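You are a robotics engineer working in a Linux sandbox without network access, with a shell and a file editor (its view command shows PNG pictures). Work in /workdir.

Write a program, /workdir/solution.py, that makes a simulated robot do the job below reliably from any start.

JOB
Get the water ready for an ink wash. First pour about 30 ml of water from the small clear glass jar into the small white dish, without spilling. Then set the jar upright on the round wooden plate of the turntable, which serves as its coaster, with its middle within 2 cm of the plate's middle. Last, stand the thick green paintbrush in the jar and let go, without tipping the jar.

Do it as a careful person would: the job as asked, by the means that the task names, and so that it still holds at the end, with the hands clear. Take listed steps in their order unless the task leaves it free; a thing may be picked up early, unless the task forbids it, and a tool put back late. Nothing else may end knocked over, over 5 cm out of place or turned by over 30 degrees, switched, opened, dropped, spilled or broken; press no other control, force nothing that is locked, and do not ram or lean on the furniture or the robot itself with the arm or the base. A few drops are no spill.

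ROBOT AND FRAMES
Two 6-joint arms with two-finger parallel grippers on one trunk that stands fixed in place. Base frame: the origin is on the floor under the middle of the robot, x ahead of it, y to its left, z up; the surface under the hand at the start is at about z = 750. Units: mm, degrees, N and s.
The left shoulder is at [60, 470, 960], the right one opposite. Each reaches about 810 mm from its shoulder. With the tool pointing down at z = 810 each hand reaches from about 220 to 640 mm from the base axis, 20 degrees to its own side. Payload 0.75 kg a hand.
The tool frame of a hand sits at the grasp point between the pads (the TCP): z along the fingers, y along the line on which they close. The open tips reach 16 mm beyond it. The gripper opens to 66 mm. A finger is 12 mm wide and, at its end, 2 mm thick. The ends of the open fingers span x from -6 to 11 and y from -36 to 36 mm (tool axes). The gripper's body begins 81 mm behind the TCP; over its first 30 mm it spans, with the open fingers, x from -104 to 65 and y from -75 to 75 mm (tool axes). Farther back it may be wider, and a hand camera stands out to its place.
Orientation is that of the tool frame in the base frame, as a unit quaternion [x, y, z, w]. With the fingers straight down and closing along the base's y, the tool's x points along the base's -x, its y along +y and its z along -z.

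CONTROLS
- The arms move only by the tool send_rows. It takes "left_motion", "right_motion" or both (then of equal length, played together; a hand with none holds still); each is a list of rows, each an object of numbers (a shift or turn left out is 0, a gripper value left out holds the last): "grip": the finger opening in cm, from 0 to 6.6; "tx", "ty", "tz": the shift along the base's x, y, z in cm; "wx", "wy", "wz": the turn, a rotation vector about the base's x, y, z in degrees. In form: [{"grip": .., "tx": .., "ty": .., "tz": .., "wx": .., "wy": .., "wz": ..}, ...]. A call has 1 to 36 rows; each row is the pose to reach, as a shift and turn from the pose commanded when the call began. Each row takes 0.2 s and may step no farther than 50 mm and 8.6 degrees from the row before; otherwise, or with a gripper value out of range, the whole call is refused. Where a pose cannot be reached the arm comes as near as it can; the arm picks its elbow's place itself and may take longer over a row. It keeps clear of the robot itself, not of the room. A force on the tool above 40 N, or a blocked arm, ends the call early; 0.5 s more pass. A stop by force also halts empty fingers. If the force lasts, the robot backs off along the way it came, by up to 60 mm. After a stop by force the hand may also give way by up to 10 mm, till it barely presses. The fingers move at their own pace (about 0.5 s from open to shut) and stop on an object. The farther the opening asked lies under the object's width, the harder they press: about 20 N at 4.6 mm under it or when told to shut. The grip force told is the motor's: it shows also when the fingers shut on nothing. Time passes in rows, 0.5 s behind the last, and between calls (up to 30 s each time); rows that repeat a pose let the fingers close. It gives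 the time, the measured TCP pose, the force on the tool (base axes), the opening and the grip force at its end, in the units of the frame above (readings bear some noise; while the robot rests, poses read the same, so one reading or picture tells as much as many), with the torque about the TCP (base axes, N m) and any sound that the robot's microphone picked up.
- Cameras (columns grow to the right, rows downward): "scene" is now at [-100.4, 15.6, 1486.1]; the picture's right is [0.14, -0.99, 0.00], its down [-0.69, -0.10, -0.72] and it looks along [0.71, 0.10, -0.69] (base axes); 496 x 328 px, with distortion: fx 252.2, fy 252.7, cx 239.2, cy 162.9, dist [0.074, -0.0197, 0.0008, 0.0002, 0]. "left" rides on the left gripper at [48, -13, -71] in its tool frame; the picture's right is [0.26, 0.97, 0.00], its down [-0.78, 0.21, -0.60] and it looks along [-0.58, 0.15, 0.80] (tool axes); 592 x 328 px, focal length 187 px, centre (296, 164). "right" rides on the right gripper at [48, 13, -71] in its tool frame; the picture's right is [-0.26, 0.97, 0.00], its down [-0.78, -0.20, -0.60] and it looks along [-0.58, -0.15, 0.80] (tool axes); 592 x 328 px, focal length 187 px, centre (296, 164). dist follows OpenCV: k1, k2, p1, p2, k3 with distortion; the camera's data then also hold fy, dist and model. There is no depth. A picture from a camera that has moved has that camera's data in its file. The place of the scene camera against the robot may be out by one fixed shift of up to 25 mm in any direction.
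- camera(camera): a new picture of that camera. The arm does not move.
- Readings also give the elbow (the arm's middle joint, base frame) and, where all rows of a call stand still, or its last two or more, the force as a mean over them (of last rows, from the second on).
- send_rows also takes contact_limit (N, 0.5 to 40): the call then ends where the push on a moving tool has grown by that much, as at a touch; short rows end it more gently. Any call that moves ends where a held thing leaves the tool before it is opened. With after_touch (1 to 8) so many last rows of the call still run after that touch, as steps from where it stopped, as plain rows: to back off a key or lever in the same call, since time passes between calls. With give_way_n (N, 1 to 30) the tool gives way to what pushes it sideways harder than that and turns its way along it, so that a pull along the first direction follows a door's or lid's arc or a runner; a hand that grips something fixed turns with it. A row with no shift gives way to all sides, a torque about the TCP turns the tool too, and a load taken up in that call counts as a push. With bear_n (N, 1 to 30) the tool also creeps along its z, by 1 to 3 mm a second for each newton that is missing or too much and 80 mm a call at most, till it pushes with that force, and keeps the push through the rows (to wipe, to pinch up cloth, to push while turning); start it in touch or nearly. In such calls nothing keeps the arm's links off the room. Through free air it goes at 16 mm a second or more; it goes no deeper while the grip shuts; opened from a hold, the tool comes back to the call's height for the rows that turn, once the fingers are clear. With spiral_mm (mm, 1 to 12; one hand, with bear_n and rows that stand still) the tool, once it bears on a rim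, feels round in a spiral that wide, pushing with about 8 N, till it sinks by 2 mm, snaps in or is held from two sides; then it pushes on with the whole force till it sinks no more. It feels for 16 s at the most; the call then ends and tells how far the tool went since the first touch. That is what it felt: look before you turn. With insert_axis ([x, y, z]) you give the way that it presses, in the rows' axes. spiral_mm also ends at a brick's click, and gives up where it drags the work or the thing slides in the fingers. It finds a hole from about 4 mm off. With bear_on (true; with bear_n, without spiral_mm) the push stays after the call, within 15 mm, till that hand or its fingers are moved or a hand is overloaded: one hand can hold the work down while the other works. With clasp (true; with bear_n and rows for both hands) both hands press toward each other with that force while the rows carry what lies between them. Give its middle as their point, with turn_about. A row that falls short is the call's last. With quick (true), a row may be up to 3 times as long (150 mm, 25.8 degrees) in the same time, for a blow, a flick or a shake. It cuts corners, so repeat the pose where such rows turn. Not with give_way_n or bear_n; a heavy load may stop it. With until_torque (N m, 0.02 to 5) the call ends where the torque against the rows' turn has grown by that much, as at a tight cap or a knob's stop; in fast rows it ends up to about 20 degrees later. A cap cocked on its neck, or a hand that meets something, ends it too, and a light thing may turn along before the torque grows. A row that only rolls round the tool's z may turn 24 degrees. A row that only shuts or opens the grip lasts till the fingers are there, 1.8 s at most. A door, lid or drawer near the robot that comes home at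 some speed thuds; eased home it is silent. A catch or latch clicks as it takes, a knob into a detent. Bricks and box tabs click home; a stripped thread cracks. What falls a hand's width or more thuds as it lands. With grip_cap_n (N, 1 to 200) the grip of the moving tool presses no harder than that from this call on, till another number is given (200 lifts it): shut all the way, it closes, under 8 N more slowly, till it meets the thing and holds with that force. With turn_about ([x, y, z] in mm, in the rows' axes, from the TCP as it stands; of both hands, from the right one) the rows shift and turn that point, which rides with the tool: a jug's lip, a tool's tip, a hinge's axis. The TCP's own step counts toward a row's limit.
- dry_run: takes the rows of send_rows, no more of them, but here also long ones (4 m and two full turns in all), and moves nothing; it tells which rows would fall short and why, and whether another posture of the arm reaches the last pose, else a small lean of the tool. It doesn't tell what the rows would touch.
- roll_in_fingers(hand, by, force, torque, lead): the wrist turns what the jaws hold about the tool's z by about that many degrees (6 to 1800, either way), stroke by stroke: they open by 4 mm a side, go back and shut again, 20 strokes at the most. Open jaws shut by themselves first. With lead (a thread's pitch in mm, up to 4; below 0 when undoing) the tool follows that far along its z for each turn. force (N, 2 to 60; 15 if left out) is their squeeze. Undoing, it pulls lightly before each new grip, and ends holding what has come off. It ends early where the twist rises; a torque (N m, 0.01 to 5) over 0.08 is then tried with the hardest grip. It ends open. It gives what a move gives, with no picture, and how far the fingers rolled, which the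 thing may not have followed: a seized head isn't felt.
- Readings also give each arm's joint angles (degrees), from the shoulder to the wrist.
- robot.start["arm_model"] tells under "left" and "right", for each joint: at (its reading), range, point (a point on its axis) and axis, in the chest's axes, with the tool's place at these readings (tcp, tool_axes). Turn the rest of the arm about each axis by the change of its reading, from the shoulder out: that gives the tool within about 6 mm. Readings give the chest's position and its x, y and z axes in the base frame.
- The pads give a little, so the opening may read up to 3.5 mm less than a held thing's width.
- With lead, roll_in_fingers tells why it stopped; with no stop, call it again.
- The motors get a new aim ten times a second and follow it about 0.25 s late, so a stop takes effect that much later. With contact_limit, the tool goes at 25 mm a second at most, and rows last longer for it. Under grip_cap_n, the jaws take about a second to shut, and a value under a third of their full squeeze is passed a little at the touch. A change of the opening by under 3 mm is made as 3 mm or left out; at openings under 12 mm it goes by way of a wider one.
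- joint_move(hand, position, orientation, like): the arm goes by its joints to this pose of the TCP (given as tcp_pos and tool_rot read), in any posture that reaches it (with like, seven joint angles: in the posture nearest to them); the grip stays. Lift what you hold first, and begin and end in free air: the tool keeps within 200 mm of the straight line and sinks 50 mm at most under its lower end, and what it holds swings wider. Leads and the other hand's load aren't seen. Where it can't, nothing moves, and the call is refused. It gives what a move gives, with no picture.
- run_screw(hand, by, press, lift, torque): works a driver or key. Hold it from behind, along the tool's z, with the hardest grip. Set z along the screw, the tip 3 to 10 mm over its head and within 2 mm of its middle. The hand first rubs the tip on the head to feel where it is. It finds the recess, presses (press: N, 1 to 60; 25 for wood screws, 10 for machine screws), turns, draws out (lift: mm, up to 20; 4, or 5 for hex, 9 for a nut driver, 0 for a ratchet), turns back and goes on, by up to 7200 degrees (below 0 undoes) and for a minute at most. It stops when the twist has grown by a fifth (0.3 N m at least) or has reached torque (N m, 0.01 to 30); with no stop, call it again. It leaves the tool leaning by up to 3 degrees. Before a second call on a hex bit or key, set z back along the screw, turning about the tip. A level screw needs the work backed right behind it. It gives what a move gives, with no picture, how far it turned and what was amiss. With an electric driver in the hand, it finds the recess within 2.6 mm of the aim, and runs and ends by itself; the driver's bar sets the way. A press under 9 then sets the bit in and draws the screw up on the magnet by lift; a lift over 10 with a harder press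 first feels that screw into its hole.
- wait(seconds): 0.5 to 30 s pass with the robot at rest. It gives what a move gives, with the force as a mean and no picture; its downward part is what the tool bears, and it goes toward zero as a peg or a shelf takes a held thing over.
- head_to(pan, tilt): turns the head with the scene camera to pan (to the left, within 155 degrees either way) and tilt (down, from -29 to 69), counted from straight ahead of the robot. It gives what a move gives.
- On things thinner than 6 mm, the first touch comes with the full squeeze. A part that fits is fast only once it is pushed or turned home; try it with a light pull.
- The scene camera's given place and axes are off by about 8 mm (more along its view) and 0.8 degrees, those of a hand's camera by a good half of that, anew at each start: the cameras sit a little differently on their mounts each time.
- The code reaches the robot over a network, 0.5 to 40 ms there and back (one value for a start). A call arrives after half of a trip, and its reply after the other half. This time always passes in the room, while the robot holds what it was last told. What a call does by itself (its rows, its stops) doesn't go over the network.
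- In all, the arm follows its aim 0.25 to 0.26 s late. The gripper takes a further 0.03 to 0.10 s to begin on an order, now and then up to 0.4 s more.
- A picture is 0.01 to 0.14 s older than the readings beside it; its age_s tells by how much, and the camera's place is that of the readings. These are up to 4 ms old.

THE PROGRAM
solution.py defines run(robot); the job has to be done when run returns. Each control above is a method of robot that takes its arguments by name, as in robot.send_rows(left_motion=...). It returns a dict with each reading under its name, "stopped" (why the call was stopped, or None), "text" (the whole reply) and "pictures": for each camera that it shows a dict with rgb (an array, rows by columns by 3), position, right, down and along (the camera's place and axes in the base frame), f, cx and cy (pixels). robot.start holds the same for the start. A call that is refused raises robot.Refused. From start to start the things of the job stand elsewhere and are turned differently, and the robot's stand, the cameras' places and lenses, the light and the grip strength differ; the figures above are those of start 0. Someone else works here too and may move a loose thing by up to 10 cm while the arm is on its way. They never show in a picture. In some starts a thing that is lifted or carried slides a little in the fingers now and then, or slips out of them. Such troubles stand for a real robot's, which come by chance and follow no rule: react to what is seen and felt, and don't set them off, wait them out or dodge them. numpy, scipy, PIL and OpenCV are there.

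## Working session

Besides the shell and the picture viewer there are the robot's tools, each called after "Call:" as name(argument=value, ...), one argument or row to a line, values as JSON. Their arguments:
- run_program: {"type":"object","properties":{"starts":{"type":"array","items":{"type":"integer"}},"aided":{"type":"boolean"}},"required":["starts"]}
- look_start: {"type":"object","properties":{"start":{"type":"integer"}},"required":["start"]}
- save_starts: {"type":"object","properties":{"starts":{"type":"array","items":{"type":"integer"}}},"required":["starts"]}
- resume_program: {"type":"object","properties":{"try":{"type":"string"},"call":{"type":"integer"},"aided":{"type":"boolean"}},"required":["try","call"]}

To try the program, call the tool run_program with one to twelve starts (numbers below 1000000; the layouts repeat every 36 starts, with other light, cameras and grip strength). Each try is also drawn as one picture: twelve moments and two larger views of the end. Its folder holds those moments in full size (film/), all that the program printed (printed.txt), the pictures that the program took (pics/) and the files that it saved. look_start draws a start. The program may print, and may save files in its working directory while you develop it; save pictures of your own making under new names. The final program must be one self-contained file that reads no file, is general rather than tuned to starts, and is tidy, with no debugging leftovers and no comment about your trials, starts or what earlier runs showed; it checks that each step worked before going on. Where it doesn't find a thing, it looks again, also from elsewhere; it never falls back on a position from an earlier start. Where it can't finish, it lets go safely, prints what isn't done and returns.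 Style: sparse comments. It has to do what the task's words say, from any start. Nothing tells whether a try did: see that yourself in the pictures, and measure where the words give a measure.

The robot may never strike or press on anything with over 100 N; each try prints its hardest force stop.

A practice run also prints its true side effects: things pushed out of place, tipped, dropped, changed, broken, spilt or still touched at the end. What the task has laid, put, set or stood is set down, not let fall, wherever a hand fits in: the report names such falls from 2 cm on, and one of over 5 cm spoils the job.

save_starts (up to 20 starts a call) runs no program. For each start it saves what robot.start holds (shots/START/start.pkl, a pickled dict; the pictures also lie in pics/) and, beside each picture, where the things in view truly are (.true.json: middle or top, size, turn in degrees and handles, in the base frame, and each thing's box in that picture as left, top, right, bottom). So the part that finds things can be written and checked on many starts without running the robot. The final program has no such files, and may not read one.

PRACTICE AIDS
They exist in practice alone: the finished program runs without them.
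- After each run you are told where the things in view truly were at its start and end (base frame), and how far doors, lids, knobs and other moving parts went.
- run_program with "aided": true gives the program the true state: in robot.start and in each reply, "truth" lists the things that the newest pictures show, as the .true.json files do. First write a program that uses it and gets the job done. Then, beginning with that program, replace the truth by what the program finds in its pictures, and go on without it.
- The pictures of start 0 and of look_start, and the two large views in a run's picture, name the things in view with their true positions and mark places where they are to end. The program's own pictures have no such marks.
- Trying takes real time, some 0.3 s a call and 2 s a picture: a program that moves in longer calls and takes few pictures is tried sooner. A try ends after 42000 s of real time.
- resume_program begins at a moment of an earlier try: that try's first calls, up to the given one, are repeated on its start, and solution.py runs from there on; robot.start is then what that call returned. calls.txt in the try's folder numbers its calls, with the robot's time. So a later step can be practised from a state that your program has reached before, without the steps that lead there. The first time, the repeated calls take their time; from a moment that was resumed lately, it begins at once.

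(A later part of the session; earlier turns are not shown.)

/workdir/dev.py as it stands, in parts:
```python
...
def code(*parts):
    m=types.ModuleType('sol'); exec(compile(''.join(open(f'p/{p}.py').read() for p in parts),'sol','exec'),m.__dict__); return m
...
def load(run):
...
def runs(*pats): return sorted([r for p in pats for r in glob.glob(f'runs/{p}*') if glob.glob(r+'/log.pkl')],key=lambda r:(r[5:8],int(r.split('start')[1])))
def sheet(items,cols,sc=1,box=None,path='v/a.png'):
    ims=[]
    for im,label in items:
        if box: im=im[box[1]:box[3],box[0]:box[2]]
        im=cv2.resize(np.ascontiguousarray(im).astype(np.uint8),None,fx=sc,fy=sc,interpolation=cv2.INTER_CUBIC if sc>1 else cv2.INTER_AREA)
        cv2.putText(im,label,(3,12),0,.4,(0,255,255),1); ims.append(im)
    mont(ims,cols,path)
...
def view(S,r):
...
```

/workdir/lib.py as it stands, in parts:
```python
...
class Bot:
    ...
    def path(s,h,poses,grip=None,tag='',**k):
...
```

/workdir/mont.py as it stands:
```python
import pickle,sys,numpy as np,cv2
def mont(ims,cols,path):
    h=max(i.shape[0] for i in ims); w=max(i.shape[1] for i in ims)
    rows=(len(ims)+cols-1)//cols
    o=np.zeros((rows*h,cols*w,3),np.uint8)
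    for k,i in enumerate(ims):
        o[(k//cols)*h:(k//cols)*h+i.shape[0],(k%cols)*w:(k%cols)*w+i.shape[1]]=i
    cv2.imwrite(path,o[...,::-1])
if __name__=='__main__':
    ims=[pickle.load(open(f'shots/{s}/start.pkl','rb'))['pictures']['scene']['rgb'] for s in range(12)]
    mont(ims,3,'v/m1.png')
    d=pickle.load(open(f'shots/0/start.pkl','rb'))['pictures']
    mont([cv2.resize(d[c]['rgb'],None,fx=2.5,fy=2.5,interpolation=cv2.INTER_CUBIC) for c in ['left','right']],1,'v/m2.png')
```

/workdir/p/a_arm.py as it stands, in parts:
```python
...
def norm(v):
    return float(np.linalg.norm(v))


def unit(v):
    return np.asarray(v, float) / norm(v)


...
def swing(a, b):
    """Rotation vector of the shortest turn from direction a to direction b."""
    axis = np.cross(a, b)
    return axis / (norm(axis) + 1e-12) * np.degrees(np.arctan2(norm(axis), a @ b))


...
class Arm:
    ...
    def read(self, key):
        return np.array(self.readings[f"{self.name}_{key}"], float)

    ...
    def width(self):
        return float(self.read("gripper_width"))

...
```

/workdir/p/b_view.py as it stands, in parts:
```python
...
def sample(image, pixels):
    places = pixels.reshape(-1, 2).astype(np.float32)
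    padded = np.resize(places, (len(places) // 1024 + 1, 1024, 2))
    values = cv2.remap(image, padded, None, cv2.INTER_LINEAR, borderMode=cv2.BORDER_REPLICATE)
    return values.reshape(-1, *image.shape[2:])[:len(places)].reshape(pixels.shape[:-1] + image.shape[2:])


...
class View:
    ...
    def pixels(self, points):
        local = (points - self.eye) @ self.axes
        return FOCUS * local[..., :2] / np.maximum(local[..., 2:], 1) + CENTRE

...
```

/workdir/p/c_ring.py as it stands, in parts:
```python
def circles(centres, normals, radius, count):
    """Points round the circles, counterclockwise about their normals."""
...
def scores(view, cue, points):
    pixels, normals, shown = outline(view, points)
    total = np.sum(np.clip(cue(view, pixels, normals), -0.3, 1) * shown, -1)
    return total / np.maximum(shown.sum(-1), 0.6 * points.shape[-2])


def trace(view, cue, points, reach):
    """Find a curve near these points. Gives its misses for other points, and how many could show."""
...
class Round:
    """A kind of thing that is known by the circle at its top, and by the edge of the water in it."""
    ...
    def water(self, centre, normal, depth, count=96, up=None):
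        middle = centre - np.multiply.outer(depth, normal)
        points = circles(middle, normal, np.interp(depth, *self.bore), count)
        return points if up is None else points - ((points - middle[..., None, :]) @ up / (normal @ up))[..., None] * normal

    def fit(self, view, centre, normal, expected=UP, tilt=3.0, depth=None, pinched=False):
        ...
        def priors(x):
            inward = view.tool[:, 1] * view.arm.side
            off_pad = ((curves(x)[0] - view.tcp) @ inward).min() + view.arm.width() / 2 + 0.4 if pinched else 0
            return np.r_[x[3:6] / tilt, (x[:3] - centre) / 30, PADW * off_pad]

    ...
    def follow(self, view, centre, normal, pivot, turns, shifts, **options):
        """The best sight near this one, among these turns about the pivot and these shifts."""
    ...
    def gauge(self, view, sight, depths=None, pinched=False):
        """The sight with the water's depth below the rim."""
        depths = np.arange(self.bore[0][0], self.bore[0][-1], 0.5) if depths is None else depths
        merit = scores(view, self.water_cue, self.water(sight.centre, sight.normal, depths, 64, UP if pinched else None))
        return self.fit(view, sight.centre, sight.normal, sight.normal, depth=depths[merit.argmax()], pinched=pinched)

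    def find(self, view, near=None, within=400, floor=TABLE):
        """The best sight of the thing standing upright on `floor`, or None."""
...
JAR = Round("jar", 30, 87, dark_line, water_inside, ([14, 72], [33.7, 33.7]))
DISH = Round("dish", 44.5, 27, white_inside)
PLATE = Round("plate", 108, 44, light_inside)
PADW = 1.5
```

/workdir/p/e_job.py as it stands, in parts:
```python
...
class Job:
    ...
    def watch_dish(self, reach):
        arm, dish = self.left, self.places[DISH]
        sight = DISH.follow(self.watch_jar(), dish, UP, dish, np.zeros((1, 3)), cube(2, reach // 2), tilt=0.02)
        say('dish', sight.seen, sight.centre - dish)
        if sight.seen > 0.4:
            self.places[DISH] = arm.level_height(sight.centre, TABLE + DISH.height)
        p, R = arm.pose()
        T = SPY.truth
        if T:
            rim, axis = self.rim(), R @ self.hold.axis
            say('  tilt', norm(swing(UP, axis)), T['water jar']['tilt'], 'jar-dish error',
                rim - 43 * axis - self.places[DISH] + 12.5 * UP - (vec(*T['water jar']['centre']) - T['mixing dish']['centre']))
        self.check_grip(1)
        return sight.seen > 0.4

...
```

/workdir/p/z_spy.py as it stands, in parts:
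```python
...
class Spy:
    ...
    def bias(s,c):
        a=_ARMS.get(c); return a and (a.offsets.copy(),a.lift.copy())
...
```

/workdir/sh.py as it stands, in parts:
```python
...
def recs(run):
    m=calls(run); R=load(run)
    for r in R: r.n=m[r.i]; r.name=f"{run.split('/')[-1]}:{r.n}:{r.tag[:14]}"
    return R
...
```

```bash
cd /workdir && cat p/x_run.py p/z_spy.py; cat dev.py sh.py says.py; ls; ls runs 2>/dev/null | head -30
```

```text
def run(robot):
    j=Job(robot)
    j.park(j.right)
    for s in (j.pour,j.place_jar,j.place_brush): j.attempt(s)

import pickle as _pickle, traceback as _tb
np.set_printoptions(precision=1,suppress=True,linewidth=200)
class Spy:
    def __init__(s,r):
        s._r=r; s.start=dict(r.start); s.Refused=r.Refused; s.log=[('start',{},r.start)]; s.truth={}; s._t(r.start); s.tag=''
        if 'arm_model' not in s.start:
            s.start['arm_model']=MODEL0['arm_model']; s.start['chest position']=MODEL0['chest position']
    def _t(s,o):
        t=o.get('truth')
        if t:
            if isinstance(t,dict): t=t.get('things',t)
            for x in t:
                if x['name']=='ink brush' and x['size'][0]<12: continue
                s.truth[x['name']]=x
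    def __getattr__(s,n):
        f=getattr(s._r,n)
        def g(**k):
            o=f(**k); s.log.append((n,dict(k,tag=s.where(),bias=s.bias(k.get('camera'))),o)); s._t(o)
            if o.get('stopped'): print('   STOP',len(s.log)-1,o['stopped'])
            ex=[x for x in o['text'].split('\n') if not x.startswith(('left','right','chest','head','time','stops so','stopped'))]
            if ex and n!='camera': print('   TXT',len(s.log)-1,ex)
            return o
        return g
    def where(s):
        import sys
        f=sys._getframe(2); o=[]
        while f and f.f_code.co_name!='run':
            if f.f_code.co_name not in('picture','__init__','g','follow','move','<genexpr>','settle'): o.append(f.f_code.co_name)
            f=f.f_back
        return '<'.join(o[:2])
    def bias(s,c):
        a=_ARMS.get(c); return a and (a.offsets.copy(),a.lift.copy())
    def note(s,k,v): s.log.append(('note',{'tag':k},v))
_ARMS={}
_ai=Arm.__init__
def _init(a,*x): _ai(a,*x); _ARMS[a.name]=a; globals()['SPY']=a.robot
Arm.__init__=_init
def say(*a):
    import sys
    t=' '.join(f'{x:.2f}' if isinstance(x,float) else str(x) for x in a)
    SPY.log.append(('note',{'tag':'say'},f'[{sum(n!="note" for n,_,_ in SPY.log)-1}] '+t))
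_run=run
def run(robot):
    s=Spy(robot)
    try: _run(s)
    except Exception: _tb.print_exc(file=__import__('sys').stdout)
    finally: _pickle.dump(s.log,open('log.pkl','wb'))
import pickle,glob,sys,types,importlib,numpy as np,cv2
from mont import mont
np.set_printoptions(precision=1,suppress=True,linewidth=220)
def code(*parts):
    m=types.ModuleType('sol'); exec(compile(''.join(open(f'p/{p}.py').read() for p in parts),'sol','exec'),m.__dict__); return m
class Rec: pass
def load(run):
    L=pickle.load(open(f'{run}/log.pkl','rb')); st={}; T={}; out=[]
    start=L[0][2]
    for i,(n,k,o) in enumerate(L):
        if n=='note': continue
        st={**st,**o}
        t=o.get('truth')
        if t:
            if isinstance(t,dict): t=t.get('things',t)
            T={**T,**{x['name']:x for x in t if not(x['name']=='ink brush' and x['size'][0]<12)}}
        if n=='camera':
            r=Rec(); r.i=i; r.tag=k['tag']; r.cam=k['camera']; r.pic=o['pictures'][r.cam]; r.rgb=r.pic['rgb']; r.st=st; r.T=T; r.run=run; r.bias=k.get('bias'); r.start=start; r.name=f"{run.split('/')[-1]}:{i}:{r.tag}"; out.append(r)
    return out
def notes(run): return [(k['tag'],o) for n,k,o in pickle.load(open(f'{run}/log.pkl','rb')) if n=='note']
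def runs(*pats): return sorted([r for p in pats for r in glob.glob(f'runs/{p}*') if glob.glob(r+'/log.pkl')],key=lambda r:(r[5:8],int(r.split('start')[1])))
def sheet(items,cols,sc=1,box=None,path='v/a.png'):
    ims=[]
    for im,label in items:
        if box: im=im[box[1]:box[3],box[0]:box[2]]
        im=cv2.resize(np.ascontiguousarray(im).astype(np.uint8),None,fx=sc,fy=sc,interpolation=cv2.INTER_CUBIC if sc>1 else cv2.INTER_AREA)
        cv2.putText(im,label,(3,12),0,.4,(0,255,255),1); ims.append(im)
    mont(ims,cols,path)
def arm_of(S,r):
    rob=types.SimpleNamespace(start=r.start if 'arm_model' in r.start else pickle.load(open('shots/0/start.pkl','rb')))
    return S.Arm(rob,r.cam,dict(r.st))
_M={}
def view(S,r):
    key=(r.run,r.cam)
    if key not in _M:
        import os
        f=f'{r.run}/mount_{r.cam}.npy'
        if not os.path.exists(f):
            rs=[x for x in load(r.run) if x.cam==r.cam and x.st[r.cam+'_gripper_width']>27][:7]
            np.save(f,np.median([S.View(arm_of(S,x),x.rgb).arm.mounts[0] for x in rs],0))
        _M[key]=np.load(f)
    a=arm_of(S,r); a.mounts=[_M[key]]*7
    if r.bias is not None and r.bias[0].shape==(6,): a.offsets,a.lift=r.bias
    return S.View(a,r.rgb)
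from dev import *
# sh.py run cols scale callnumbers...
def calls(run):
    L=pickle.load(open(f'{run}/log.pkl','rb')); m={}; n=-1
    for i,(k,_,_) in enumerate(L):
        if k!='note': n+=1
        m[i]=n
    return m
def recs(run):
    m=calls(run); R=load(run)
    for r in R: r.n=m[r.i]; r.name=f"{run.split('/')[-1]}:{r.n}:{r.tag[:14]}"
    return R
if __name__=='__main__':
    run=runs(sys.argv[1])[0]; want=list(map(int,sys.argv[4:]))
    sheet([(r.rgb,r.name) for r in recs(run) if r.n in want],int(sys.argv[2]),float(sys.argv[3]))
from dev import *
import re
pat=sys.argv[1]
for run in runs(*sys.argv[2:]):
    print('==',run)
    for k,o in notes(run):
        if k=='say' and re.search(pat,o): print(o.replace('array','').replace('np.float64','').replace('  ',' ').replace('  ',' '))
__pycache__
crop.py
dev.py
ex1.py
ex2.py
ex3.py
ex4.py
ex5.py
ex6.py
lib.py
mk.sh
model0.py
mont.py
p
pics
runs
says.py
see.py
sh.py
shots
show.py
solution.py
start0
summ.py
t1.py
t10.py
t11.py
t12.py
t13.py
t14.py
t15.py
t16.py
t17.py
t18.py
t19.py
t2.py
t20.py
t21.py
t22.py
t23.py
t24.py
t3.py
t4.py
t5.py
t6.py
t7.py
t8.py
t9.py
v
var.py
vis.py
003_start0
004_start0
005_start0
006_start0
006_start1
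007_start0
008_start0
009_start0
010_start0
011_start10
011_start19
011_start2
011_start26
011_start33
011_start5
012_start2
013_start2
014_start10
014_start2
014_start5
015_start5
016_start10
016_start19
016_start33
016_start5
017_start10
017_start33
```

```bash
cd /workdir && cat t24.py t15.py t21.py mk.sh; ls runs/017_start10 | head -20; python3 says.py '.' 017_start10 | cut -c1-220 | head -80
```

```text
from sh import *
import re
S=code('a_arm','b_view','c_ring')
tot=[]
for run in runs(*sys.argv[1:]):
    N={int(re.match(r'\[(\d+)\]',o)[1]):o for k,o in notes(run) if '] held ' in o and 'axis' in o}
    print('==',run[5:])
    for r in recs(run):
        if r.n not in N or r.st[r.cam+'_gripper_width']<1.5: continue
        h=[np.array([float(x) for x in m.split()]) for m in re.findall(r'\[([-\d. ]+)\]',N[r.n])[1:3]]
        v=view(S,r); c=v.tcp+v.tool@h[0]; n=S.unit(v.tool@h[1]); tt=r.T['water jar']['tilt']
        a=S.JAR.fit(v,c,n,n); b=S.JAR.fit(v,c,n,n,pinched=True); g=S.JAR.gauge(v,b,np.arange(33,52,.5),True)
        off=lambda s:((S.circles(s.centre,s.normal,30,96)-v.tcp)@v.tool[:,1]*v.arm.side).min()+v.arm.width()/2
        f=lambda s:'%s %.2f e%+.1f'%((s.normal@v.tool*57.3)[:2],s.seen,S.norm(S.swing(S.UP,s.normal))-tt)
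        print(r.n,r.cam[0],tt,'z%.0f off%.1f'%(h[0][2],off(a)),f(a),'|',f(b),'|',f(g),'%.1f/%.2f'%(g.depth,g.wet))
from dev import *
import time
S=code('a_arm','b_view','c_ring','d_brush')
for run in runs('011','014'):
  for r in load(run):
    b=r.T.get('ink brush')
    if not b or r.cam!='right': continue
    r.bias=None
    v=view(S,r); c=np.array(b['centre'],float)
    t=time.time(); B=S.lying_brush(v,c,280)
    print(r.name[:22],v.shows(c+np.array([[-60,0,0],[0,0,0],[90,0,0.]])),B and (B.tip+95*B.along-c,B.along*57),round(time.time()-t,2))
from sh import *
def trace(run,lo,hi,cam):
    L=pickle.load(open(run+'/log.pkl','rb')); n=-1
    for k,a,o in L:
        if k=='note': continue
        n+=1
        if lo<=n<=hi and k=='send_rows':
            t=o.get('truth') or []; t=t.get('things',t) if isinstance(t,dict) else t
            j=[(x['centre'],x['tilt']) for x in t if x['name']=='water jar']
            print(n,a['tag'][:14],len(a.get(cam+'_motion',[])),'t',o['time'],o[cam+'_tcp_pos'],'w',o[cam+'_gripper_width'],o[cam+'_grasp_force'],j,o[cam+'_joint angles'] if 0 else '',o['stopped'] or '')
if __name__=='__main__': trace(runs(sys.argv[1])[0],int(sys.argv[2]),int(sys.argv[3]),sys.argv[4])
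#!/bin/sh
cd /workdir; cat p/a_arm.py p/b_view.py p/c_ring.py p/d_brush.py p/e_job.py p/${1:-x_run}.py p/z_spy.py > solution.py; python3 -m py_compile solution.py
calls.txt
film
film.png
log.pkl
mount_left.npy
mount_right.npy
pics
printed.txt
solution.py
== runs/017_start10
[3] see dish left (([500. , 262.5, 793.8]), ([-3.5, -2. ]), (1.0))
[3] see jar left None
[3] see plate left None
[5] see jar left (([496. , 52.9, 845.1]), ([-2.9, -0. ]), (0.95))
[5] see plate left None
[7] see plate left (([ 475.3, -155.4, 815.8]), ([-3.7, 0.1]), (0.94))
[9] see plate left (([ 467.7, -161.8, 806.8]), ([-3.8, 0.8]), (0.95))
[11] see dish left (([497.1, 282.5, 785.9]), ([-0.4, 0.1]), (1.0))
[13] see dish left (([498. , 280.4, 779.5]), ([-0.9, -0.3]), (1.0))
[15] see jar left (([492.9, 78.3, 831.4]), ([1.6, 1.3]), (0.85))
[17] see jar left (([491.8, 76.3, 831.8]), ([0.3, 0.5]), (0.92))
[19] see jar left (([488.1, 76.3, 836.6]), ([1.3, 1.3]), (0.89))
[19] water 38.06 0.86 [-0.4 0.4 0. ]
[21] see jar left (([488.8, 72.9, 836.8]), ([ 1.2, -0.2]), (0.92))
[21] water 38.21 0.83 [-0.4 0.9 0. ]
[23] see jar left (([489.6, 71.6, 837.1]), ([ 0.7, -0.5]), (0.97))
[23] water 38.82 0.72 [-0.4 0.6 0. ]
[25] in 0.85 [1.5 0.6 0.8] [ 1. -1.5 0. ] 0.51 [ 0. 0.2 0.2 -1.9 1.6 -2.7]
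[27] held 0.47 [ -4.4 24.4 -10.2] axis [-23.1 -16.1 -49.9] tilt 1.10 w 5.00 true [[491.0, 62.0, 795.0], 2]
[30] held 0.45 [ -4.1 23. -11.6] axis [-22.6 -15.4 -50.3] tilt 0.51 w 5.00 true [[491.0, 62.0, 808.0], 2]
[35] held 0.47 [ -4.7 24.5 -10.6] axis [-22.2 -17.4 -49.9] tilt 25.82 w 5.00 true [[487.0, 232.0, 850.0], 27]
[35] dish 0.51 [ 1.3 -4.1 3. ]
[35] tilt 25.82 27 jar-dish error [ 1.6 0.6 -2.5]
[37] held 0.47 [ -4.5 23.8 -10.8] axis [-22.6 -15.9 -50.2] tilt 44.73 w 5.00 true [[479.0, 211.0, 831.0], 44]
[37] dish 0.24 [-3.6 1.7 9.4]
[37] tilt 44.73 44 jar-dish error [-0.6 -0.5 -2.4]
[38] ready 47.86 {'name': 'water jar', 'centre': [479.0, 210.0, 813.0], 'size': [70.0, 70.0, 88.0], 'yaw': 122.0, 'tilt': 47, 'foot_top_z': [747.0, 879.0]}
[38] POUR {'ahead': -15, 'gap': 4, 'peak': 9, 'shape': (0.4, 0.9, 1, 1, 1, 0.4)} brim 53.47 depth 38.21
[40] held 0.49 [ -4.6 23.9 -10.9] axis [-22.2 -16.4 -50.2] tilt 34.55 w 5.00 true [[484.0, 222.0, 851.0], 34]
[45] held 0.49 [ -3.6 24.1 -10.6] axis [-21.5 -16. -50.7] tilt 1.05 w 4.30 true [[373.0, -11.0, 827.0], 1]
[50] down [-1.4 -1.8 -1. ] 7.87
[50] put [[373.0, -14.0, 794.0], 0]
[54] see jar left (([371.8, -8.1, 835.8]), ([ 0.8, -0.6]), (0.72))
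[54] water 42.58 0.79 [-0.5 1.2 0. ]
[56] see jar left (([371.4, -7.7, 837.5]), ([ 1.8, -1.9]), (0.81))
[56] water 43.08 0.79 [-1.5 2.1 0. ]
[58] see jar left (([371.2, -8.4, 836.8]), ([ 0.7, -1. ]), (0.87))
[58] water 43.29 0.72 [-0.4 1. 0. ]
[60] see dish left (([500.2, 277. , 786.3]), ([-1. , -0.5]), (1.0))
[62] see dish left (([500.7, 276.1, 780.4]), ([-1.1, -0.8]), (1.0))
[70] see plate right (([ 470. , -158.4, 796.4]), ([-0.5, 0.4]), (0.99))
[72] see plate right (([ 469.9, -158.9, 796.4]), ([-0.5, 0.8]), (1.0))
[74] see jar right (([382.2, -15. , 828.3]), ([-0.5, -1.9]), (0.83))
[76] see jar right (([378.4, -13.2, 830. ]), ([-0.4, -1.6]), (0.86))
[78] see jar right (([371.1, -14.4, 836.9]), ([-0.5, 1.4]), (0.94))
[78] water 43.82 0.67 [-0.8 1.1 0. ]
[80] see jar right (([372.9, -10.6, 835.6]), ([-0. , -0.1]), (0.95))
[80] water 44.70 0.70 [-0.3 0.8 -0. ]
[82] see jar right (([373.1, -10.1, 836.3]), ([ 0. , -0.3]), (0.87))
[82] water 45.53 0.73 [0.2 0.7 0. ]
[84] in 0.77 [-0.1 2.3 3. ] [-0.2 -0.5 0. ] 0.27 [ 0. -0. 0.1 1.3 -1.2 -3.6]
[86] in 0.82 [-0.8 1.2 -0.6] [ 0.2 -0.8 0. ] 0.27 [ 0. -0. 0.1 1.3 -1.2 -3.6]
[88] held 0.36 [ -4.2 -24.8 -7.7] axis [-23.7 14.2 -50.2] tilt 0.88 w 4.30 true [[372.0, -11.0, 795.0], 2]
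[91] held 0.40 [ -3.6 -22.6 -9.6] axis [-23.9 12.5 -50.6] tilt 2.49 w 4.30 true [[374.0, -11.0, 810.0], 2]
[99] down [0.1 1.2 5. ] 7.33
[99] put [[479.0, -161.0, 841.0], 4]
[103] see plate right (([ 469.5, -146.8, 798.8]), ([ 0.2, -0.4]), (1.0))
[103] see jar right (([ 482.9, -156. , 879. ]), ([ 0.3, -0.5]), (0.92))
[103] offset [14. -8.9 0. ] [ 10. -12. 51.]
[105] see jar right (([ 481. , -157.3, 876.2]), ([-0.1, -0.5]), (0.85))
[105] water 44.29 0.88 [-0.4 1.4 -0. ]
[107] see jar right (([ 481.6, -156.6, 879.7]), ([ 0.3, -0.2]), (0.87))
[107] water 44.39 0.85 [-0.7 0.8 0. ]
[109] see jar right (([ 481.8, -156.7, 879.8]), ([ 0.4, -0.5]), (0.84))
[109] water 44.44 0.81 [-0.5 0.9 0. ]
[111] in 0.80 [ 2.1 -0.2 0.8] [-0.2 -0.7 0. ] -0.29 [ 0. 0. 0.2 1.7 -1.5 -4.7]
[113] held 0.31 [ -3.1 -21.3 -14.2] axis [-23.3 14.1 -50.4] tilt 0.46 w 4.00 true [[479.0, -159.0, 840.0], 3]
[115] held 0.28 [ -3.2 -21. -14.2] axis [-23.1 13.6 -50.6] tilt 1.04 w 4.00 true [[477.0, -161.0, 849.0], 3]
[115] RECOVER
[121] down [-0.4 1.5 5.7] 7.24
[121] put [[478.0, -158.0, 840.0], 3]
[125] see plate right (([ 468.5, -144.2, 797.1]), ([ 0.1, -0. ]), (0.91))
[127] see plate right (([ 468.2, -144.1, 796.9]), ([0.5, 0.1]), (0.94))
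[129] see jar right (([ 480.8, -148.8, 870.8]), ([ 0.1, -1.8]), (0.81))
[131] see jar right (([ 478.6, -151.3, 875. ]), ([ 0.5, -1.6]), (0.91))
[133] see jar right (([ 477.5, -152.4, 882.9]), ([-0.2, -0.5]), (0.87))
[133] water 43.77 0.88 [-0.4 1.5 -0. ]
[135] see jar right (([ 478. , -151.9, 879.1]), ([-0.1, -0.4]), (0.89))
[135] water 43.99 0.83 [-0.4 1.1 -0. ]
```

```bash
cd /workdir && rm -f v/a.png && python3 -c "
from sh import *
for run in runs('017'):
    print(run,[(r.n,r.cam[0],r.tag[:10]) for r in recs(run)][:60])
" && python3 sh.py 017_start33 3 1 56 58 60 62 64 66
```

```text
runs/017_start10 [(3, 'l', 'search<pou'), (5, 'l', 'search<pou'), (7, 'l', 'search<pou'), (9, 'l', 'search<pou'), (11, 'l', 'search<pou'), (13, 'l', 'search<pou'), (15, 'l', 'search<pou'), (17, 'l', 'search<pou'), (19, 'l', 'approach_j'), (21, 'l', 'approach_j'), (23, 'l', 'approach_j'), (25, 'l', 'take_jar<p'), (27, 'l', 'watch_jar<'), (30, 'l', 'watch_jar<'), (35, 'l', 'watch_jar<'), (37, 'l', 'watch_jar<'), (40, 'l', 'watch_jar<'), (45, 'l', 'watch_jar<'), (54, 'l', 'approach_j'), (56, 'l', 'approach_j'), (58, 'l', 'approach_j'), (60, 'l', 'search<pou'), (62, 'l', 'search<pou'), (64, 'l', 'pour<attem'), (66, 'l', 'pour<attem'), (70, 'r', 'search<pla'), (72, 'r', 'search<pla'), (74, 'r', 'search<pla'), (76, 'r', 'search<pla'), (78, 'r', 'approach_j'), (80, 'r', 'approach_j'), (82, 'r', 'approach_j'), (84, 'r', 'take_jar<p'), (86, 'r', 'take_jar<p'), (88, 'r', 'watch_jar<'), (91, 'r', 'watch_jar<'), (103, 'r', 'jar_offset'), (105, 'r', 'approach_j'), (107, 'r', 'approach_j'), (109, 'r', 'approach_j'), (111, 'r', 'take_jar<p'), (113, 'r', 'watch_jar<'), (115, 'r', 'watch_jar<'), (125, 'r', 'search<pla'), (127, 'r', 'search<pla'), (129, 'r', 'search<pla'), (131, 'r', 'search<pla'), (133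, 'r', 'approach_j'), (135, 'r', 'approach_j'), (137, 'r', 'approach_j'), (139, 'r', 'take_jar<p'), (141, 'r', 'watch_jar<'), (143, 'r', 'watch_jar<'), (153, 'r', 'jar_offset'), (155, 'r', 'see_brush<'), (157, 'r', 'see_brush<'), (159, 'r', 'see_brush<'), (162, 'r', 'see_brush<'), (164, 'r', 'see_brush<'), (166, 'r', 'see_brush<')]
runs/017_start33 [(3, 'l', 'search<pou'), (5, 'l', 'search<pou'), (7, 'l', 'search<pou'), (9, 'l', 'search<pou'), (11, 'l', 'search<pou'), (13, 'l', 'search<pou'), (15, 'l', 'search<pou'), (17, 'l', 'approach_j'), (19, 'l', 'approach_j'), (21, 'l', 'approach_j'), (23, 'l', 'take_jar<p'), (25, 'l', 'watch_jar<'), (27, 'l', 'watch_jar<'), (31, 'l', 'watch_jar<'), (33, 'l', 'watch_jar<'), (36, 'l', 'watch_jar<'), (39, 'l', 'watch_jar<'), (42, 'l', 'watch_jar<'), (51, 'l', 'approach_j'), (53, 'l', 'approach_j'), (55, 'l', 'approach_j'), (57, 'l', 'search<pou'), (59, 'l', 'search<pou'), (61, 'l', 'pour<attem'), (63, 'l', 'pour<attem'), (67, 'r', 'search<pla'), (69, 'r', 'search<pla'), (71, 'r', 'search<pla'), (73, 'r', 'search<pla'), (75, 'r', 'approach_j'), (77, 'r', 'approach_j'), (79, 'r', 'approach_j'), (81, 'r', 'take_jar<p'), (83, 'r', 'watch_jar<'), (85, 'r', 'watch_jar<'), (97, 'r', 'jar_offset'), (99, 'r', 'see_brush<'), (101, 'r', 'see_brush<'), (105, 'r', 'see_brush<'), (107, 'r', 'see_brush<'), (111, 'r', 'see_brush<'), (113, 'r', 'see_brush<'), (117, 'r', 'see_brush<'), (119, 'r', 'see_brush<'), (122, 'r', 'see_brush<'), (124, 'r', 'see_brush<'), (127, 'r', 'see_brush<'), (129, 'r', 'see_brush<')]Traceback (most recent call last):
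  File "/workdir/sh.py", line 15, in <module>
    sheet([(r.rgb,r.name) for r in recs(run) if r.n in want],int(sys.argv[2]),float(sys.argv[3]))
    ~~~~~^^^^^^^^^^^^^^^^^^^^^^^^^^^^^^^^^^^^^^^^^^^^^^^^^^^^^^^^^^^^^^^^^^^^^^^^^^^^^^^^^^^^^^^^
  File "/workdir/dev.py", line 28, in sheet
    mont(ims,cols,path)
    ~~~~^^^^^^^^^^^^^^^
  File "/workdir/mont.py", line 3, in mont
    h=max(i.shape[0] for i in ims); w=max(i.shape[1] for i in ims)
ValueError: max() iterable argument is empty
```

```bash
cd /workdir && rm -f v/a.png && python3 -c "
from sh import *
it=[]
for run,ns in zip(runs('017'),((13,62,64,66),(11,59,61,63))):
    for r in recs(run):
        if r.n in ns: it.append((r.rgb,r.name))
sheet(it,4,2.4,(220,20,400,170))
"
```

```text
(no output)
```

View /workdir/v/a.png

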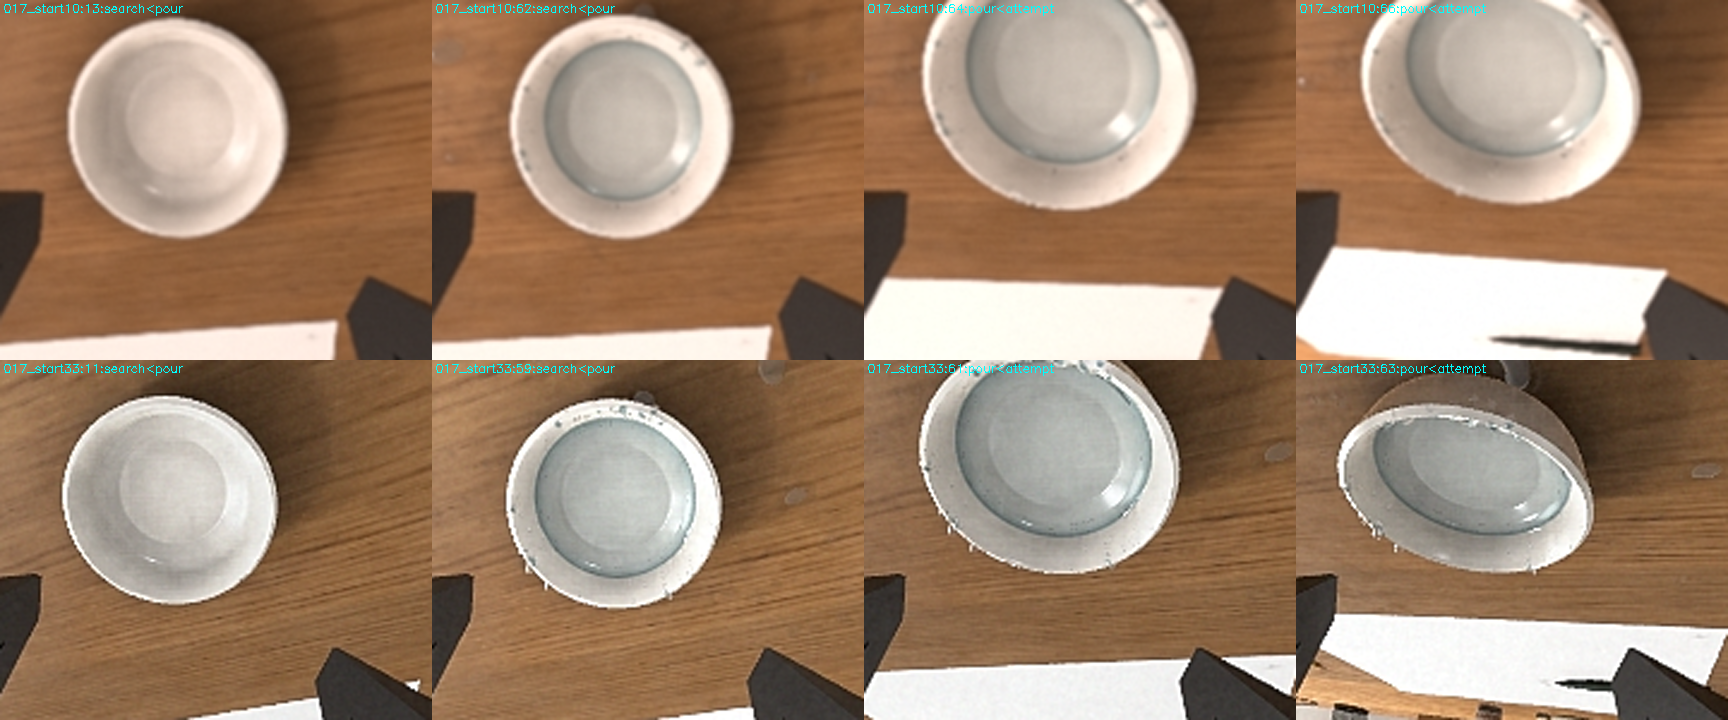

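```bash
cd /workdir && cat > t25.py <<'E'
from sh import *
from scipy.optimize import least_squares
S=code('a_arm','b_view','c_ring')
def edge(view,pixels,normals):
    i,o=(S.sample(view.red,pixels+s*normals) for s in(-1,1)); return (o-i)/0.1
it=[]
for run,ns in zip(runs('017'),((60,62,64,66),(57,59,61,63))):
    for r in recs(run):
        if r.n not in ns: continue
        v=view(S,r); c=np.array(r.T['mixing dish']['centre'],float)
        s=S.DISH.find(v,c,100)
        if s is None: print(r.name,'none'); continue
        s=S.DISH.fit(v,s.centre,s.normal,tilt=1.0)
        Rr,D=np.meshgrid(np.arange(24,42,.5),np.arange(3,24,.5))
        m=S.scores(v,S.water_inside,S.circles(s.centre-D.reshape(-1,1)*s.normal,s.normal,Rr.ravel(),64)); k=m.argmax(); x=np.array([Rr.ravel()[k],D.ravel()[k]])
        cur=lambda x:S.circles(s.centre-x[1]*s.normal,s.normal,x[0],96)
        for reach in(3,2):
            miss,cnt=S.trace(v,edge,cur(x),reach); x=least_squares(lambda x:miss(cur(x)),x,loss='soft_l1',f_scale=.4).x
        ang=np.degrees(np.arccos(S.unit(v.eye-s.centre)@s.normal))
        print(r.name,'ang %.0f dist %.0f'%(ang,S.norm(v.eye-s.centre)),S.swing(S.UP,s.normal),'seen %.2f'%s.seen,'r %.2f d %.2f'%tuple(x),'rms %.2f'%np.std(miss(cur(x))),len(miss(cur(x))),'merit %.2f'%m.max(), r.T['mixing dish']['size'],r.T['mixing dish']['foot_top_z'])
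E
python3 t25.py; python3 - <<'E'
import sys; sys.path.insert(0,'/workdir')
import os; os.chdir('/workdir')
from sh import *
it=[]
for run in runs('017','016'):
    rs=[r for r in recs(run) if r.n in (11,13)]
    it+=[(r.rgb,r.name) for r in rs]
it=[(np.clip((im.astype(float)-130)*2.2,0,255),n) for im,n in it]
sheet(it[:8],4,3.4,(235,25,360,135))
E
```

```text
017_start10:60:search<pour ang 25 dist 291 [-0.6 -0.3  0. ] seen 1.00 r 33.42 d 13.95 rms 0.19 96 merit 0.99 [90.0, 88.0, 29.0] [750.0, 779.0]
017_start10:62:search<pour ang 26 dist 199 [-0.9 -0.6  0. ] seen 1.00 r 33.55 d 14.47 rms 0.21 96 merit 0.99 [90.0, 88.0, 29.0] [750.0, 779.0]
017_start10:64:pour<attempt ang 38 dist 169 [-0.7 -1.   0. ] seen 0.99 r 33.46 d 14.41 rms 0.31 96 merit 0.98 [90.0, 88.0, 29.0] [750.0, 779.0]
017_start10:66:pour<attempt ang 46 dist 165 [ 0.2 -0.6  0. ] seen 0.97 r 33.33 d 14.21 rms 0.51 80 merit 0.87 [90.0, 88.0, 29.0] [750.0, 779.0]
017_start33:57:search<pour ang 27 dist 309 [-0.6 -0.3  0. ] seen 0.99 r 35.52 d 12.78 rms 0.44 95 merit 1.00 [90.0, 88.0, 29.0] [750.0, 779.0]
017_start33:59:search<pour ang 28 dist 204 [-1.4 -0.4  0. ] seen 0.98 r 35.40 d 12.39 rms 0.43 96 merit 1.00 [90.0, 88.0, 29.0] [750.0, 779.0]
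017_start33:61:pour<attempt ang 40 dist 176 [-1.4 -0.8  0. ] seen 0.91 r 35.08 d 12.14 rms 0.69 95 merit 0.97 [90.0, 88.0, 29.0] [750.0, 779.0]
017_start33:63:pour<attempt ang 57 dist 175 [-0.9 -0.7  0. ] seen 0.93 r 38.00 d 14.78 rms 0.85 80 merit 0.83 [90.0, 88.0, 29.0] [750.0, 779.0]
```

View /workdir/v/a.png

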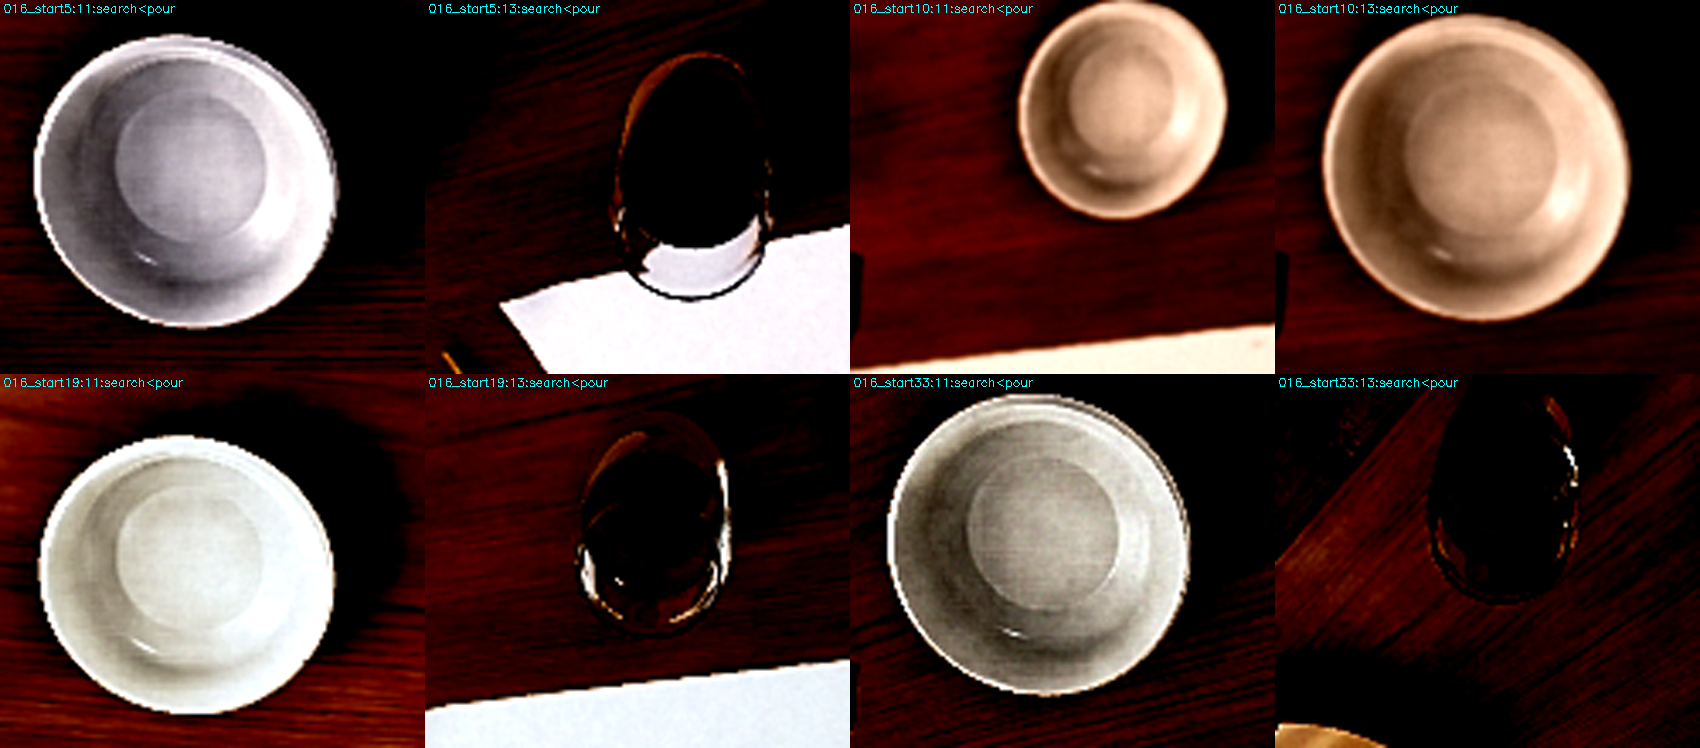

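```bash
cd /workdir && cat > t26.py <<'E'
from sh import *
from scipy.optimize import least_squares
S=code('a_arm','b_view','c_ring')
def edge(view,pixels,normals):
    a,b,c,d=(S.sample(view.grey,pixels+s*normals) for s in(-3,-1,1,3)); return np.abs((c-b)-(d-a)/3)/0.008
for run in runs('016','017','014'):
    for r in recs(run):
        if not r.tag.startswith(('search','pour')) or r.cam!='left' or 'mixing dish' not in r.T: continue
        if r.bias is not None and r.bias[0].shape!=(6,): r.bias=None
        v=view(S,r); c=np.array(r.T['mixing dish']['centre'],float)
        if S.norm(v.eye-c)>230: continue
        s=S.DISH.find(v,c,100)
        if s is None: continue
        s=S.DISH.fit(v,s.centre,s.normal,tilt=1.0)
        Rr,D=np.meshgrid(np.arange(21,28,.25),np.arange(18,28,.25))
        m=S.scores(v,lambda *a:edge(*a)/4,S.circles(s.centre-D.reshape(-1,1)*s.normal,s.normal,Rr.ravel(),64)); k=m.argmax(); x=np.array([Rr.ravel()[k],D.ravel()[k]])
        cur=lambda x:S.circles(s.centre-x[1]*s.normal,s.normal,x[0],96)
        for reach in(2,1.5):
            miss,cnt=S.trace(v,edge,cur(x),reach); x=least_squares(lambda x:miss(cur(x)),x,loss='soft_l1',f_scale=.4).x
        ang=np.degrees(np.arccos(S.unit(v.eye-s.centre)@s.normal))
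        print(r.name,'ang %.0f dist %.0f'%(ang,S.norm(v.eye-s.centre)),S.swing(S.UP,s.normal),'seen %.2f'%s.seen,'r %.2f d %.2f'%tuple(x),'rms %.2f'%np.std(miss(cur(x))),len(miss(cur(x))),'merit %.2f'%m.max())
E
python3 t26.py; cat runs/017_start33/printed.txt | head -20; cat shots/0/pics/*left*.true.json | python3 -c "
import json,sys
for x in json.load(sys.stdin): print(x)" | head -20
```

```text
016_start5:11:search<pour ang 29 dist 204 [-1.4  0.7  0. ] seen 1.00 r 24.00 d 21.43 rms 0.41 96 merit 0.90
016_start10:13:search<pour ang 26 dist 202 [-0.6  0.   0. ] seen 1.00 r 23.78 d 20.78 rms 0.41 96 merit 0.85
016_start19:11:search<pour ang 30 dist 208 [-1.6 -0.3  0. ] seen 1.00 r 23.98 d 21.07 rms 0.50 96 merit 0.72
016_start33:11:search<pour ang 27 dist 206 [-1.5 -0.5  0. ] seen 0.99 r 24.06 d 21.66 rms 0.49 96 merit 0.94
017_start10:13:search<pour ang 26 dist 201 [-0.7 -0.3  0. ] seen 1.00 r 23.86 d 20.91 rms 0.47 96 merit 0.84
017_start10:62:search<pour ang 26 dist 199 [-0.9 -0.6  0. ] seen 1.00 r 23.82 d 19.41 rms 0.38 93 merit 0.78
017_start10:64:pour<attempt ang 38 dist 169 [-0.7 -1.   0. ] seen 0.99 r 23.89 d 19.24 rms 0.44 92 merit 0.76
017_start10:66:pour<attempt ang 46 dist 165 [ 0.2 -0.6  0. ] seen 0.97 r 24.04 d 18.97 rms 0.61 96 merit 0.78
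017_start33:11:search<pour ang 29 dist 205 [-1.2  0.3  0. ] seen 1.00 r 24.06 d 21.78 rms 0.48 94 merit 0.89
017_start33:59:search<pour ang 28 dist 204 [-1.4 -0.4  0. ] seen 0.98 r 24.12 d 19.75 rms 0.74 95 merit 0.86
017_start33:61:pour<attempt ang 40 dist 176 [-1.4 -0.8  0. ] seen 0.91 r 24.23 d 18.92 rms 0.76 96 merit 0.83
017_start33:63:pour<attempt ang 57 dist 175 [-0.9 -0.7  0. ] seen 0.93 r 24.96 d 18.63 rms 0.92 96 merit 0.93
depth 38.54097285459656 [47.4 46.3 46.6]
depth r [47.2 48.2 47.5]
recover at 162
recover at 171
recover at 180
recover at 189
recover at 197
recover at 205
Traceback (most recent call last):
  File "solution.py", line 993, in run
    try: _run(s)
         ~~~~^^^
  File "solution.py", line 947, in run
    for s in (j.pour,j.place_jar,j.place_brush): j.attempt(s)
                                                 ~~~~~~~~~^^^
  File "solution.py", line 942, in attempt
    raise Failed("things kept slipping or moving")
<run_path>.Failed: things kept slipping or moving
time_s
things
```

```bash
cd /workdir && rm -f v/a.png && python3 -c "
from sh import *
it=[]
for run,ns in zip(runs('017'),((35,37,40),(31,33,36))):
    for r in recs(run):
        if r.n in ns: it.append((r.rgb,r.name))
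sheet(it,3,1)
"
```

```text
(no output)
```

View /workdir/v/a.png

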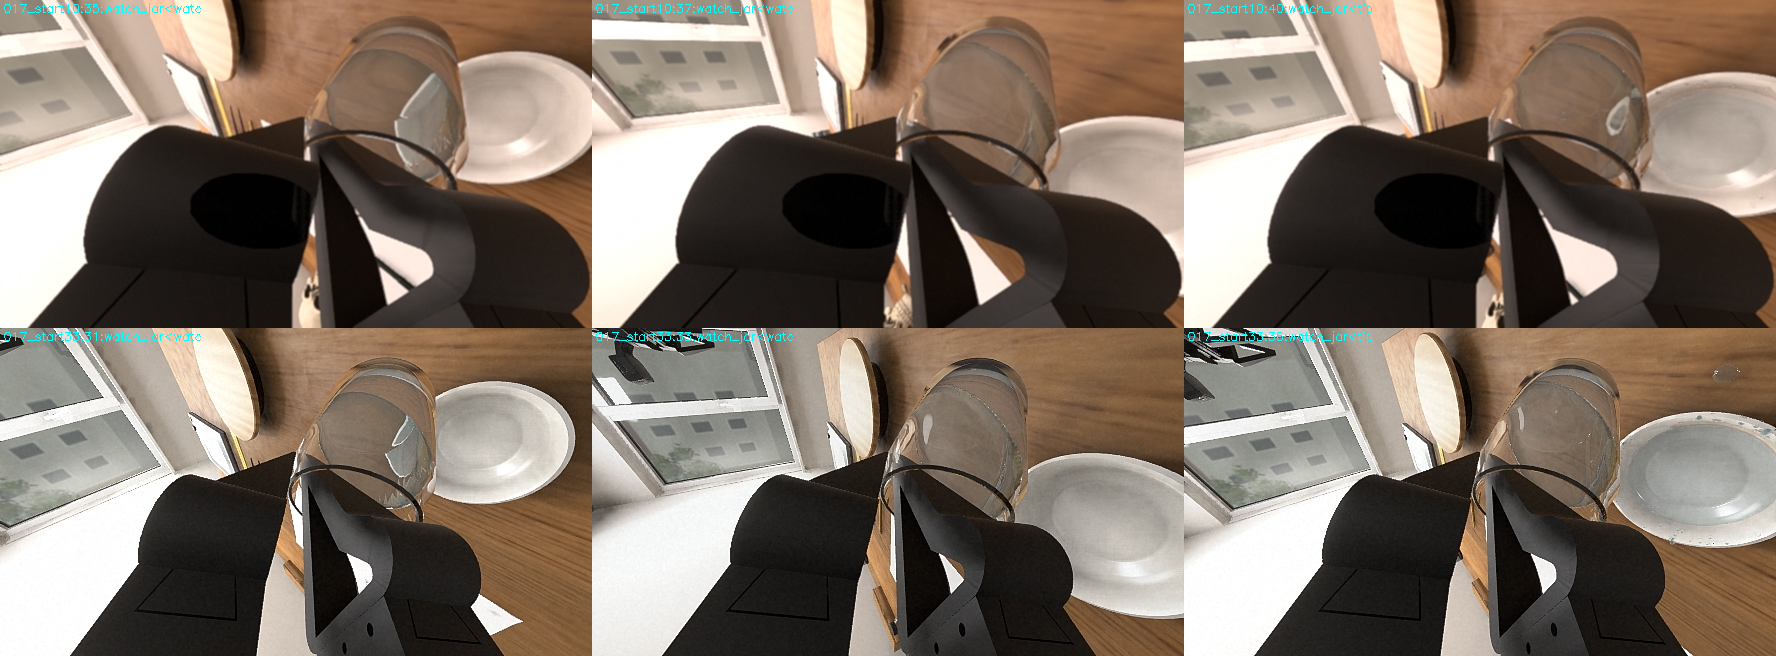

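```bash
cd /workdir && python3 - <<'E'
import re
s=open('p/c_ring.py').read()
s=s.replace('DISH = Round("dish", 44.5, 27, white_inside)','DISH = Round("dish", 44.5, 27, white_inside, water_inside, ([0, 15, 18.5, 21.3], [42, 33.6, 30, 24]))')
s=s.replace('PADW * off_pad','1.5 * off_pad').replace('PADW = 1.5\n','')
open('p/c_ring.py','w').write(s)
E
cat > t27.py <<'E'
from sh import *
S=code('a_arm','b_view','c_ring')
def ml(d):
    D=np.linspace(d,21.3,50); return np.pi*np.mean(np.interp(D,*S.DISH.bore)**2)*(21.3-d)/1000
it=[]
for run,ns in zip(runs('017'),((13,35,40,60,62,64,66),(11,31,36,57,59,61,63))):
    for r in recs(run):
        if r.n not in ns: continue
        v=view(S,r); c=np.array(r.T['mixing dish']['centre'],float)+[0,0,12.5]
        if v.arm.width()>20: s=S.DISH.find(v,c,100)
        else:
            s=S.DISH.follow(v,c,S.UP,c,np.zeros((1,3)),np.mgrid[-20:21:2,-20:21:2,-10:11:2].reshape(3,-1).T,tilt=0.5)
        g=S.DISH.gauge(v,s)
        print(r.name,'%.2f'%s.seen,S.swing(S.UP,s.normal),S.swing(S.UP,g.normal),'seen %.2f wet %.2f d %.2f ml %.1f'%(g.seen,g.wet,g.depth,ml(g.depth)))
        if v.arm.width()<20:
            im=cv2.resize(r.rgb,None,fx=4,fy=4,interpolation=cv2.INTER_CUBIC)
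            for P in (S.circles(g.centre,g.normal,44.5,48),S.DISH.water(g.centre,g.normal,g.depth,48)):
                for p in v.pixels(P): cv2.circle(im,tuple(int(x*4+2) for x in p),1,(255,0,0),-1)
            it.append((im,r.name))
sheet(it,2,1,(1650,150,2368,900))
E
rm -f v/a.png; python3 t27.py
```

```text
017_start10:13:search<pour 1.00 [-0.9 -0.3  0. ] [-0.7  0.9  0. ] seen 1.00 wet 0.56 d -4.94 ml 112.2
017_start10:35:watch_jar<watc 0.52 [-0.4  0.6  0. ] [-1.7  3.2  0. ] seen 0.56 wet 0.48 d -4.53 ml 110.0
017_start10:40:watch_jar<tip 0.38 [ 0.1  0.  -0. ] [-3.1 -2.5  0. ] seen 0.38 wet 0.35 d 4.76 ml 60.3
017_start10:60:search<pour 1.00 [-1.  -0.5  0. ] [-0.3 -2.2  0. ] seen 1.00 wet 0.94 d 14.57 ml 19.1
017_start10:62:search<pour 1.00 [-1.1 -0.8  0. ] [-0.5 -1.7  0. ] seen 1.00 wet 0.96 d 14.62 ml 18.9
017_start10:64:pour<attempt 1.00 [-0.7 -1.   0. ] [-0.4 -1.4  0. ] seen 0.96 wet 0.92 d 14.61 ml 18.9
017_start10:66:pour<attempt 0.97 [ 0.2 -0.6  0. ] [ 0.1 -1.   0. ] seen 0.97 wet 0.73 d 14.58 ml 19.0
017_start33:11:search<pour 1.00 [-1.6  0.6  0. ] [-0.7  2.5  0. ] seen 0.97 wet 0.51 d -4.15 ml 107.9
017_start33:31:watch_jar<watc 0.67 [ 0.   0.2 -0. ] [-0.9  0.5  0. ] seen 0.66 wet 0.27 d 10.68 ml 33.9
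017_start33:36:watch_jar<tip 0.75 [-0.3  0.1  0. ] [ 0.6  0.5 -0. ] seen 0.70 wet 0.64 d 12.22 ml 27.9
017_start33:57:search<pour 1.00 [-1.  -0.5  0. ] [ 0.4 -1.1  0. ] seen 0.98 wet 0.98 d 11.04 ml 32.5
017_start33:59:search<pour 0.98 [-1.9 -0.4  0. ] [-0.5 -0.7  0. ] seen 0.97 wet 1.00 d 11.50 ml 30.7
017_start33:61:pour<attempt 0.96 [-1.4 -0.8  0. ] [-0.6 -0.5  0. ] seen 0.90 wet 0.93 d 11.94 ml 29.0
017_start33:63:pour<attempt 0.91 [-0.9 -0.7  0. ] [-0.5 -0.8  0. ] seen 0.92 wet 0.70 d 11.72 ml 29.8
```

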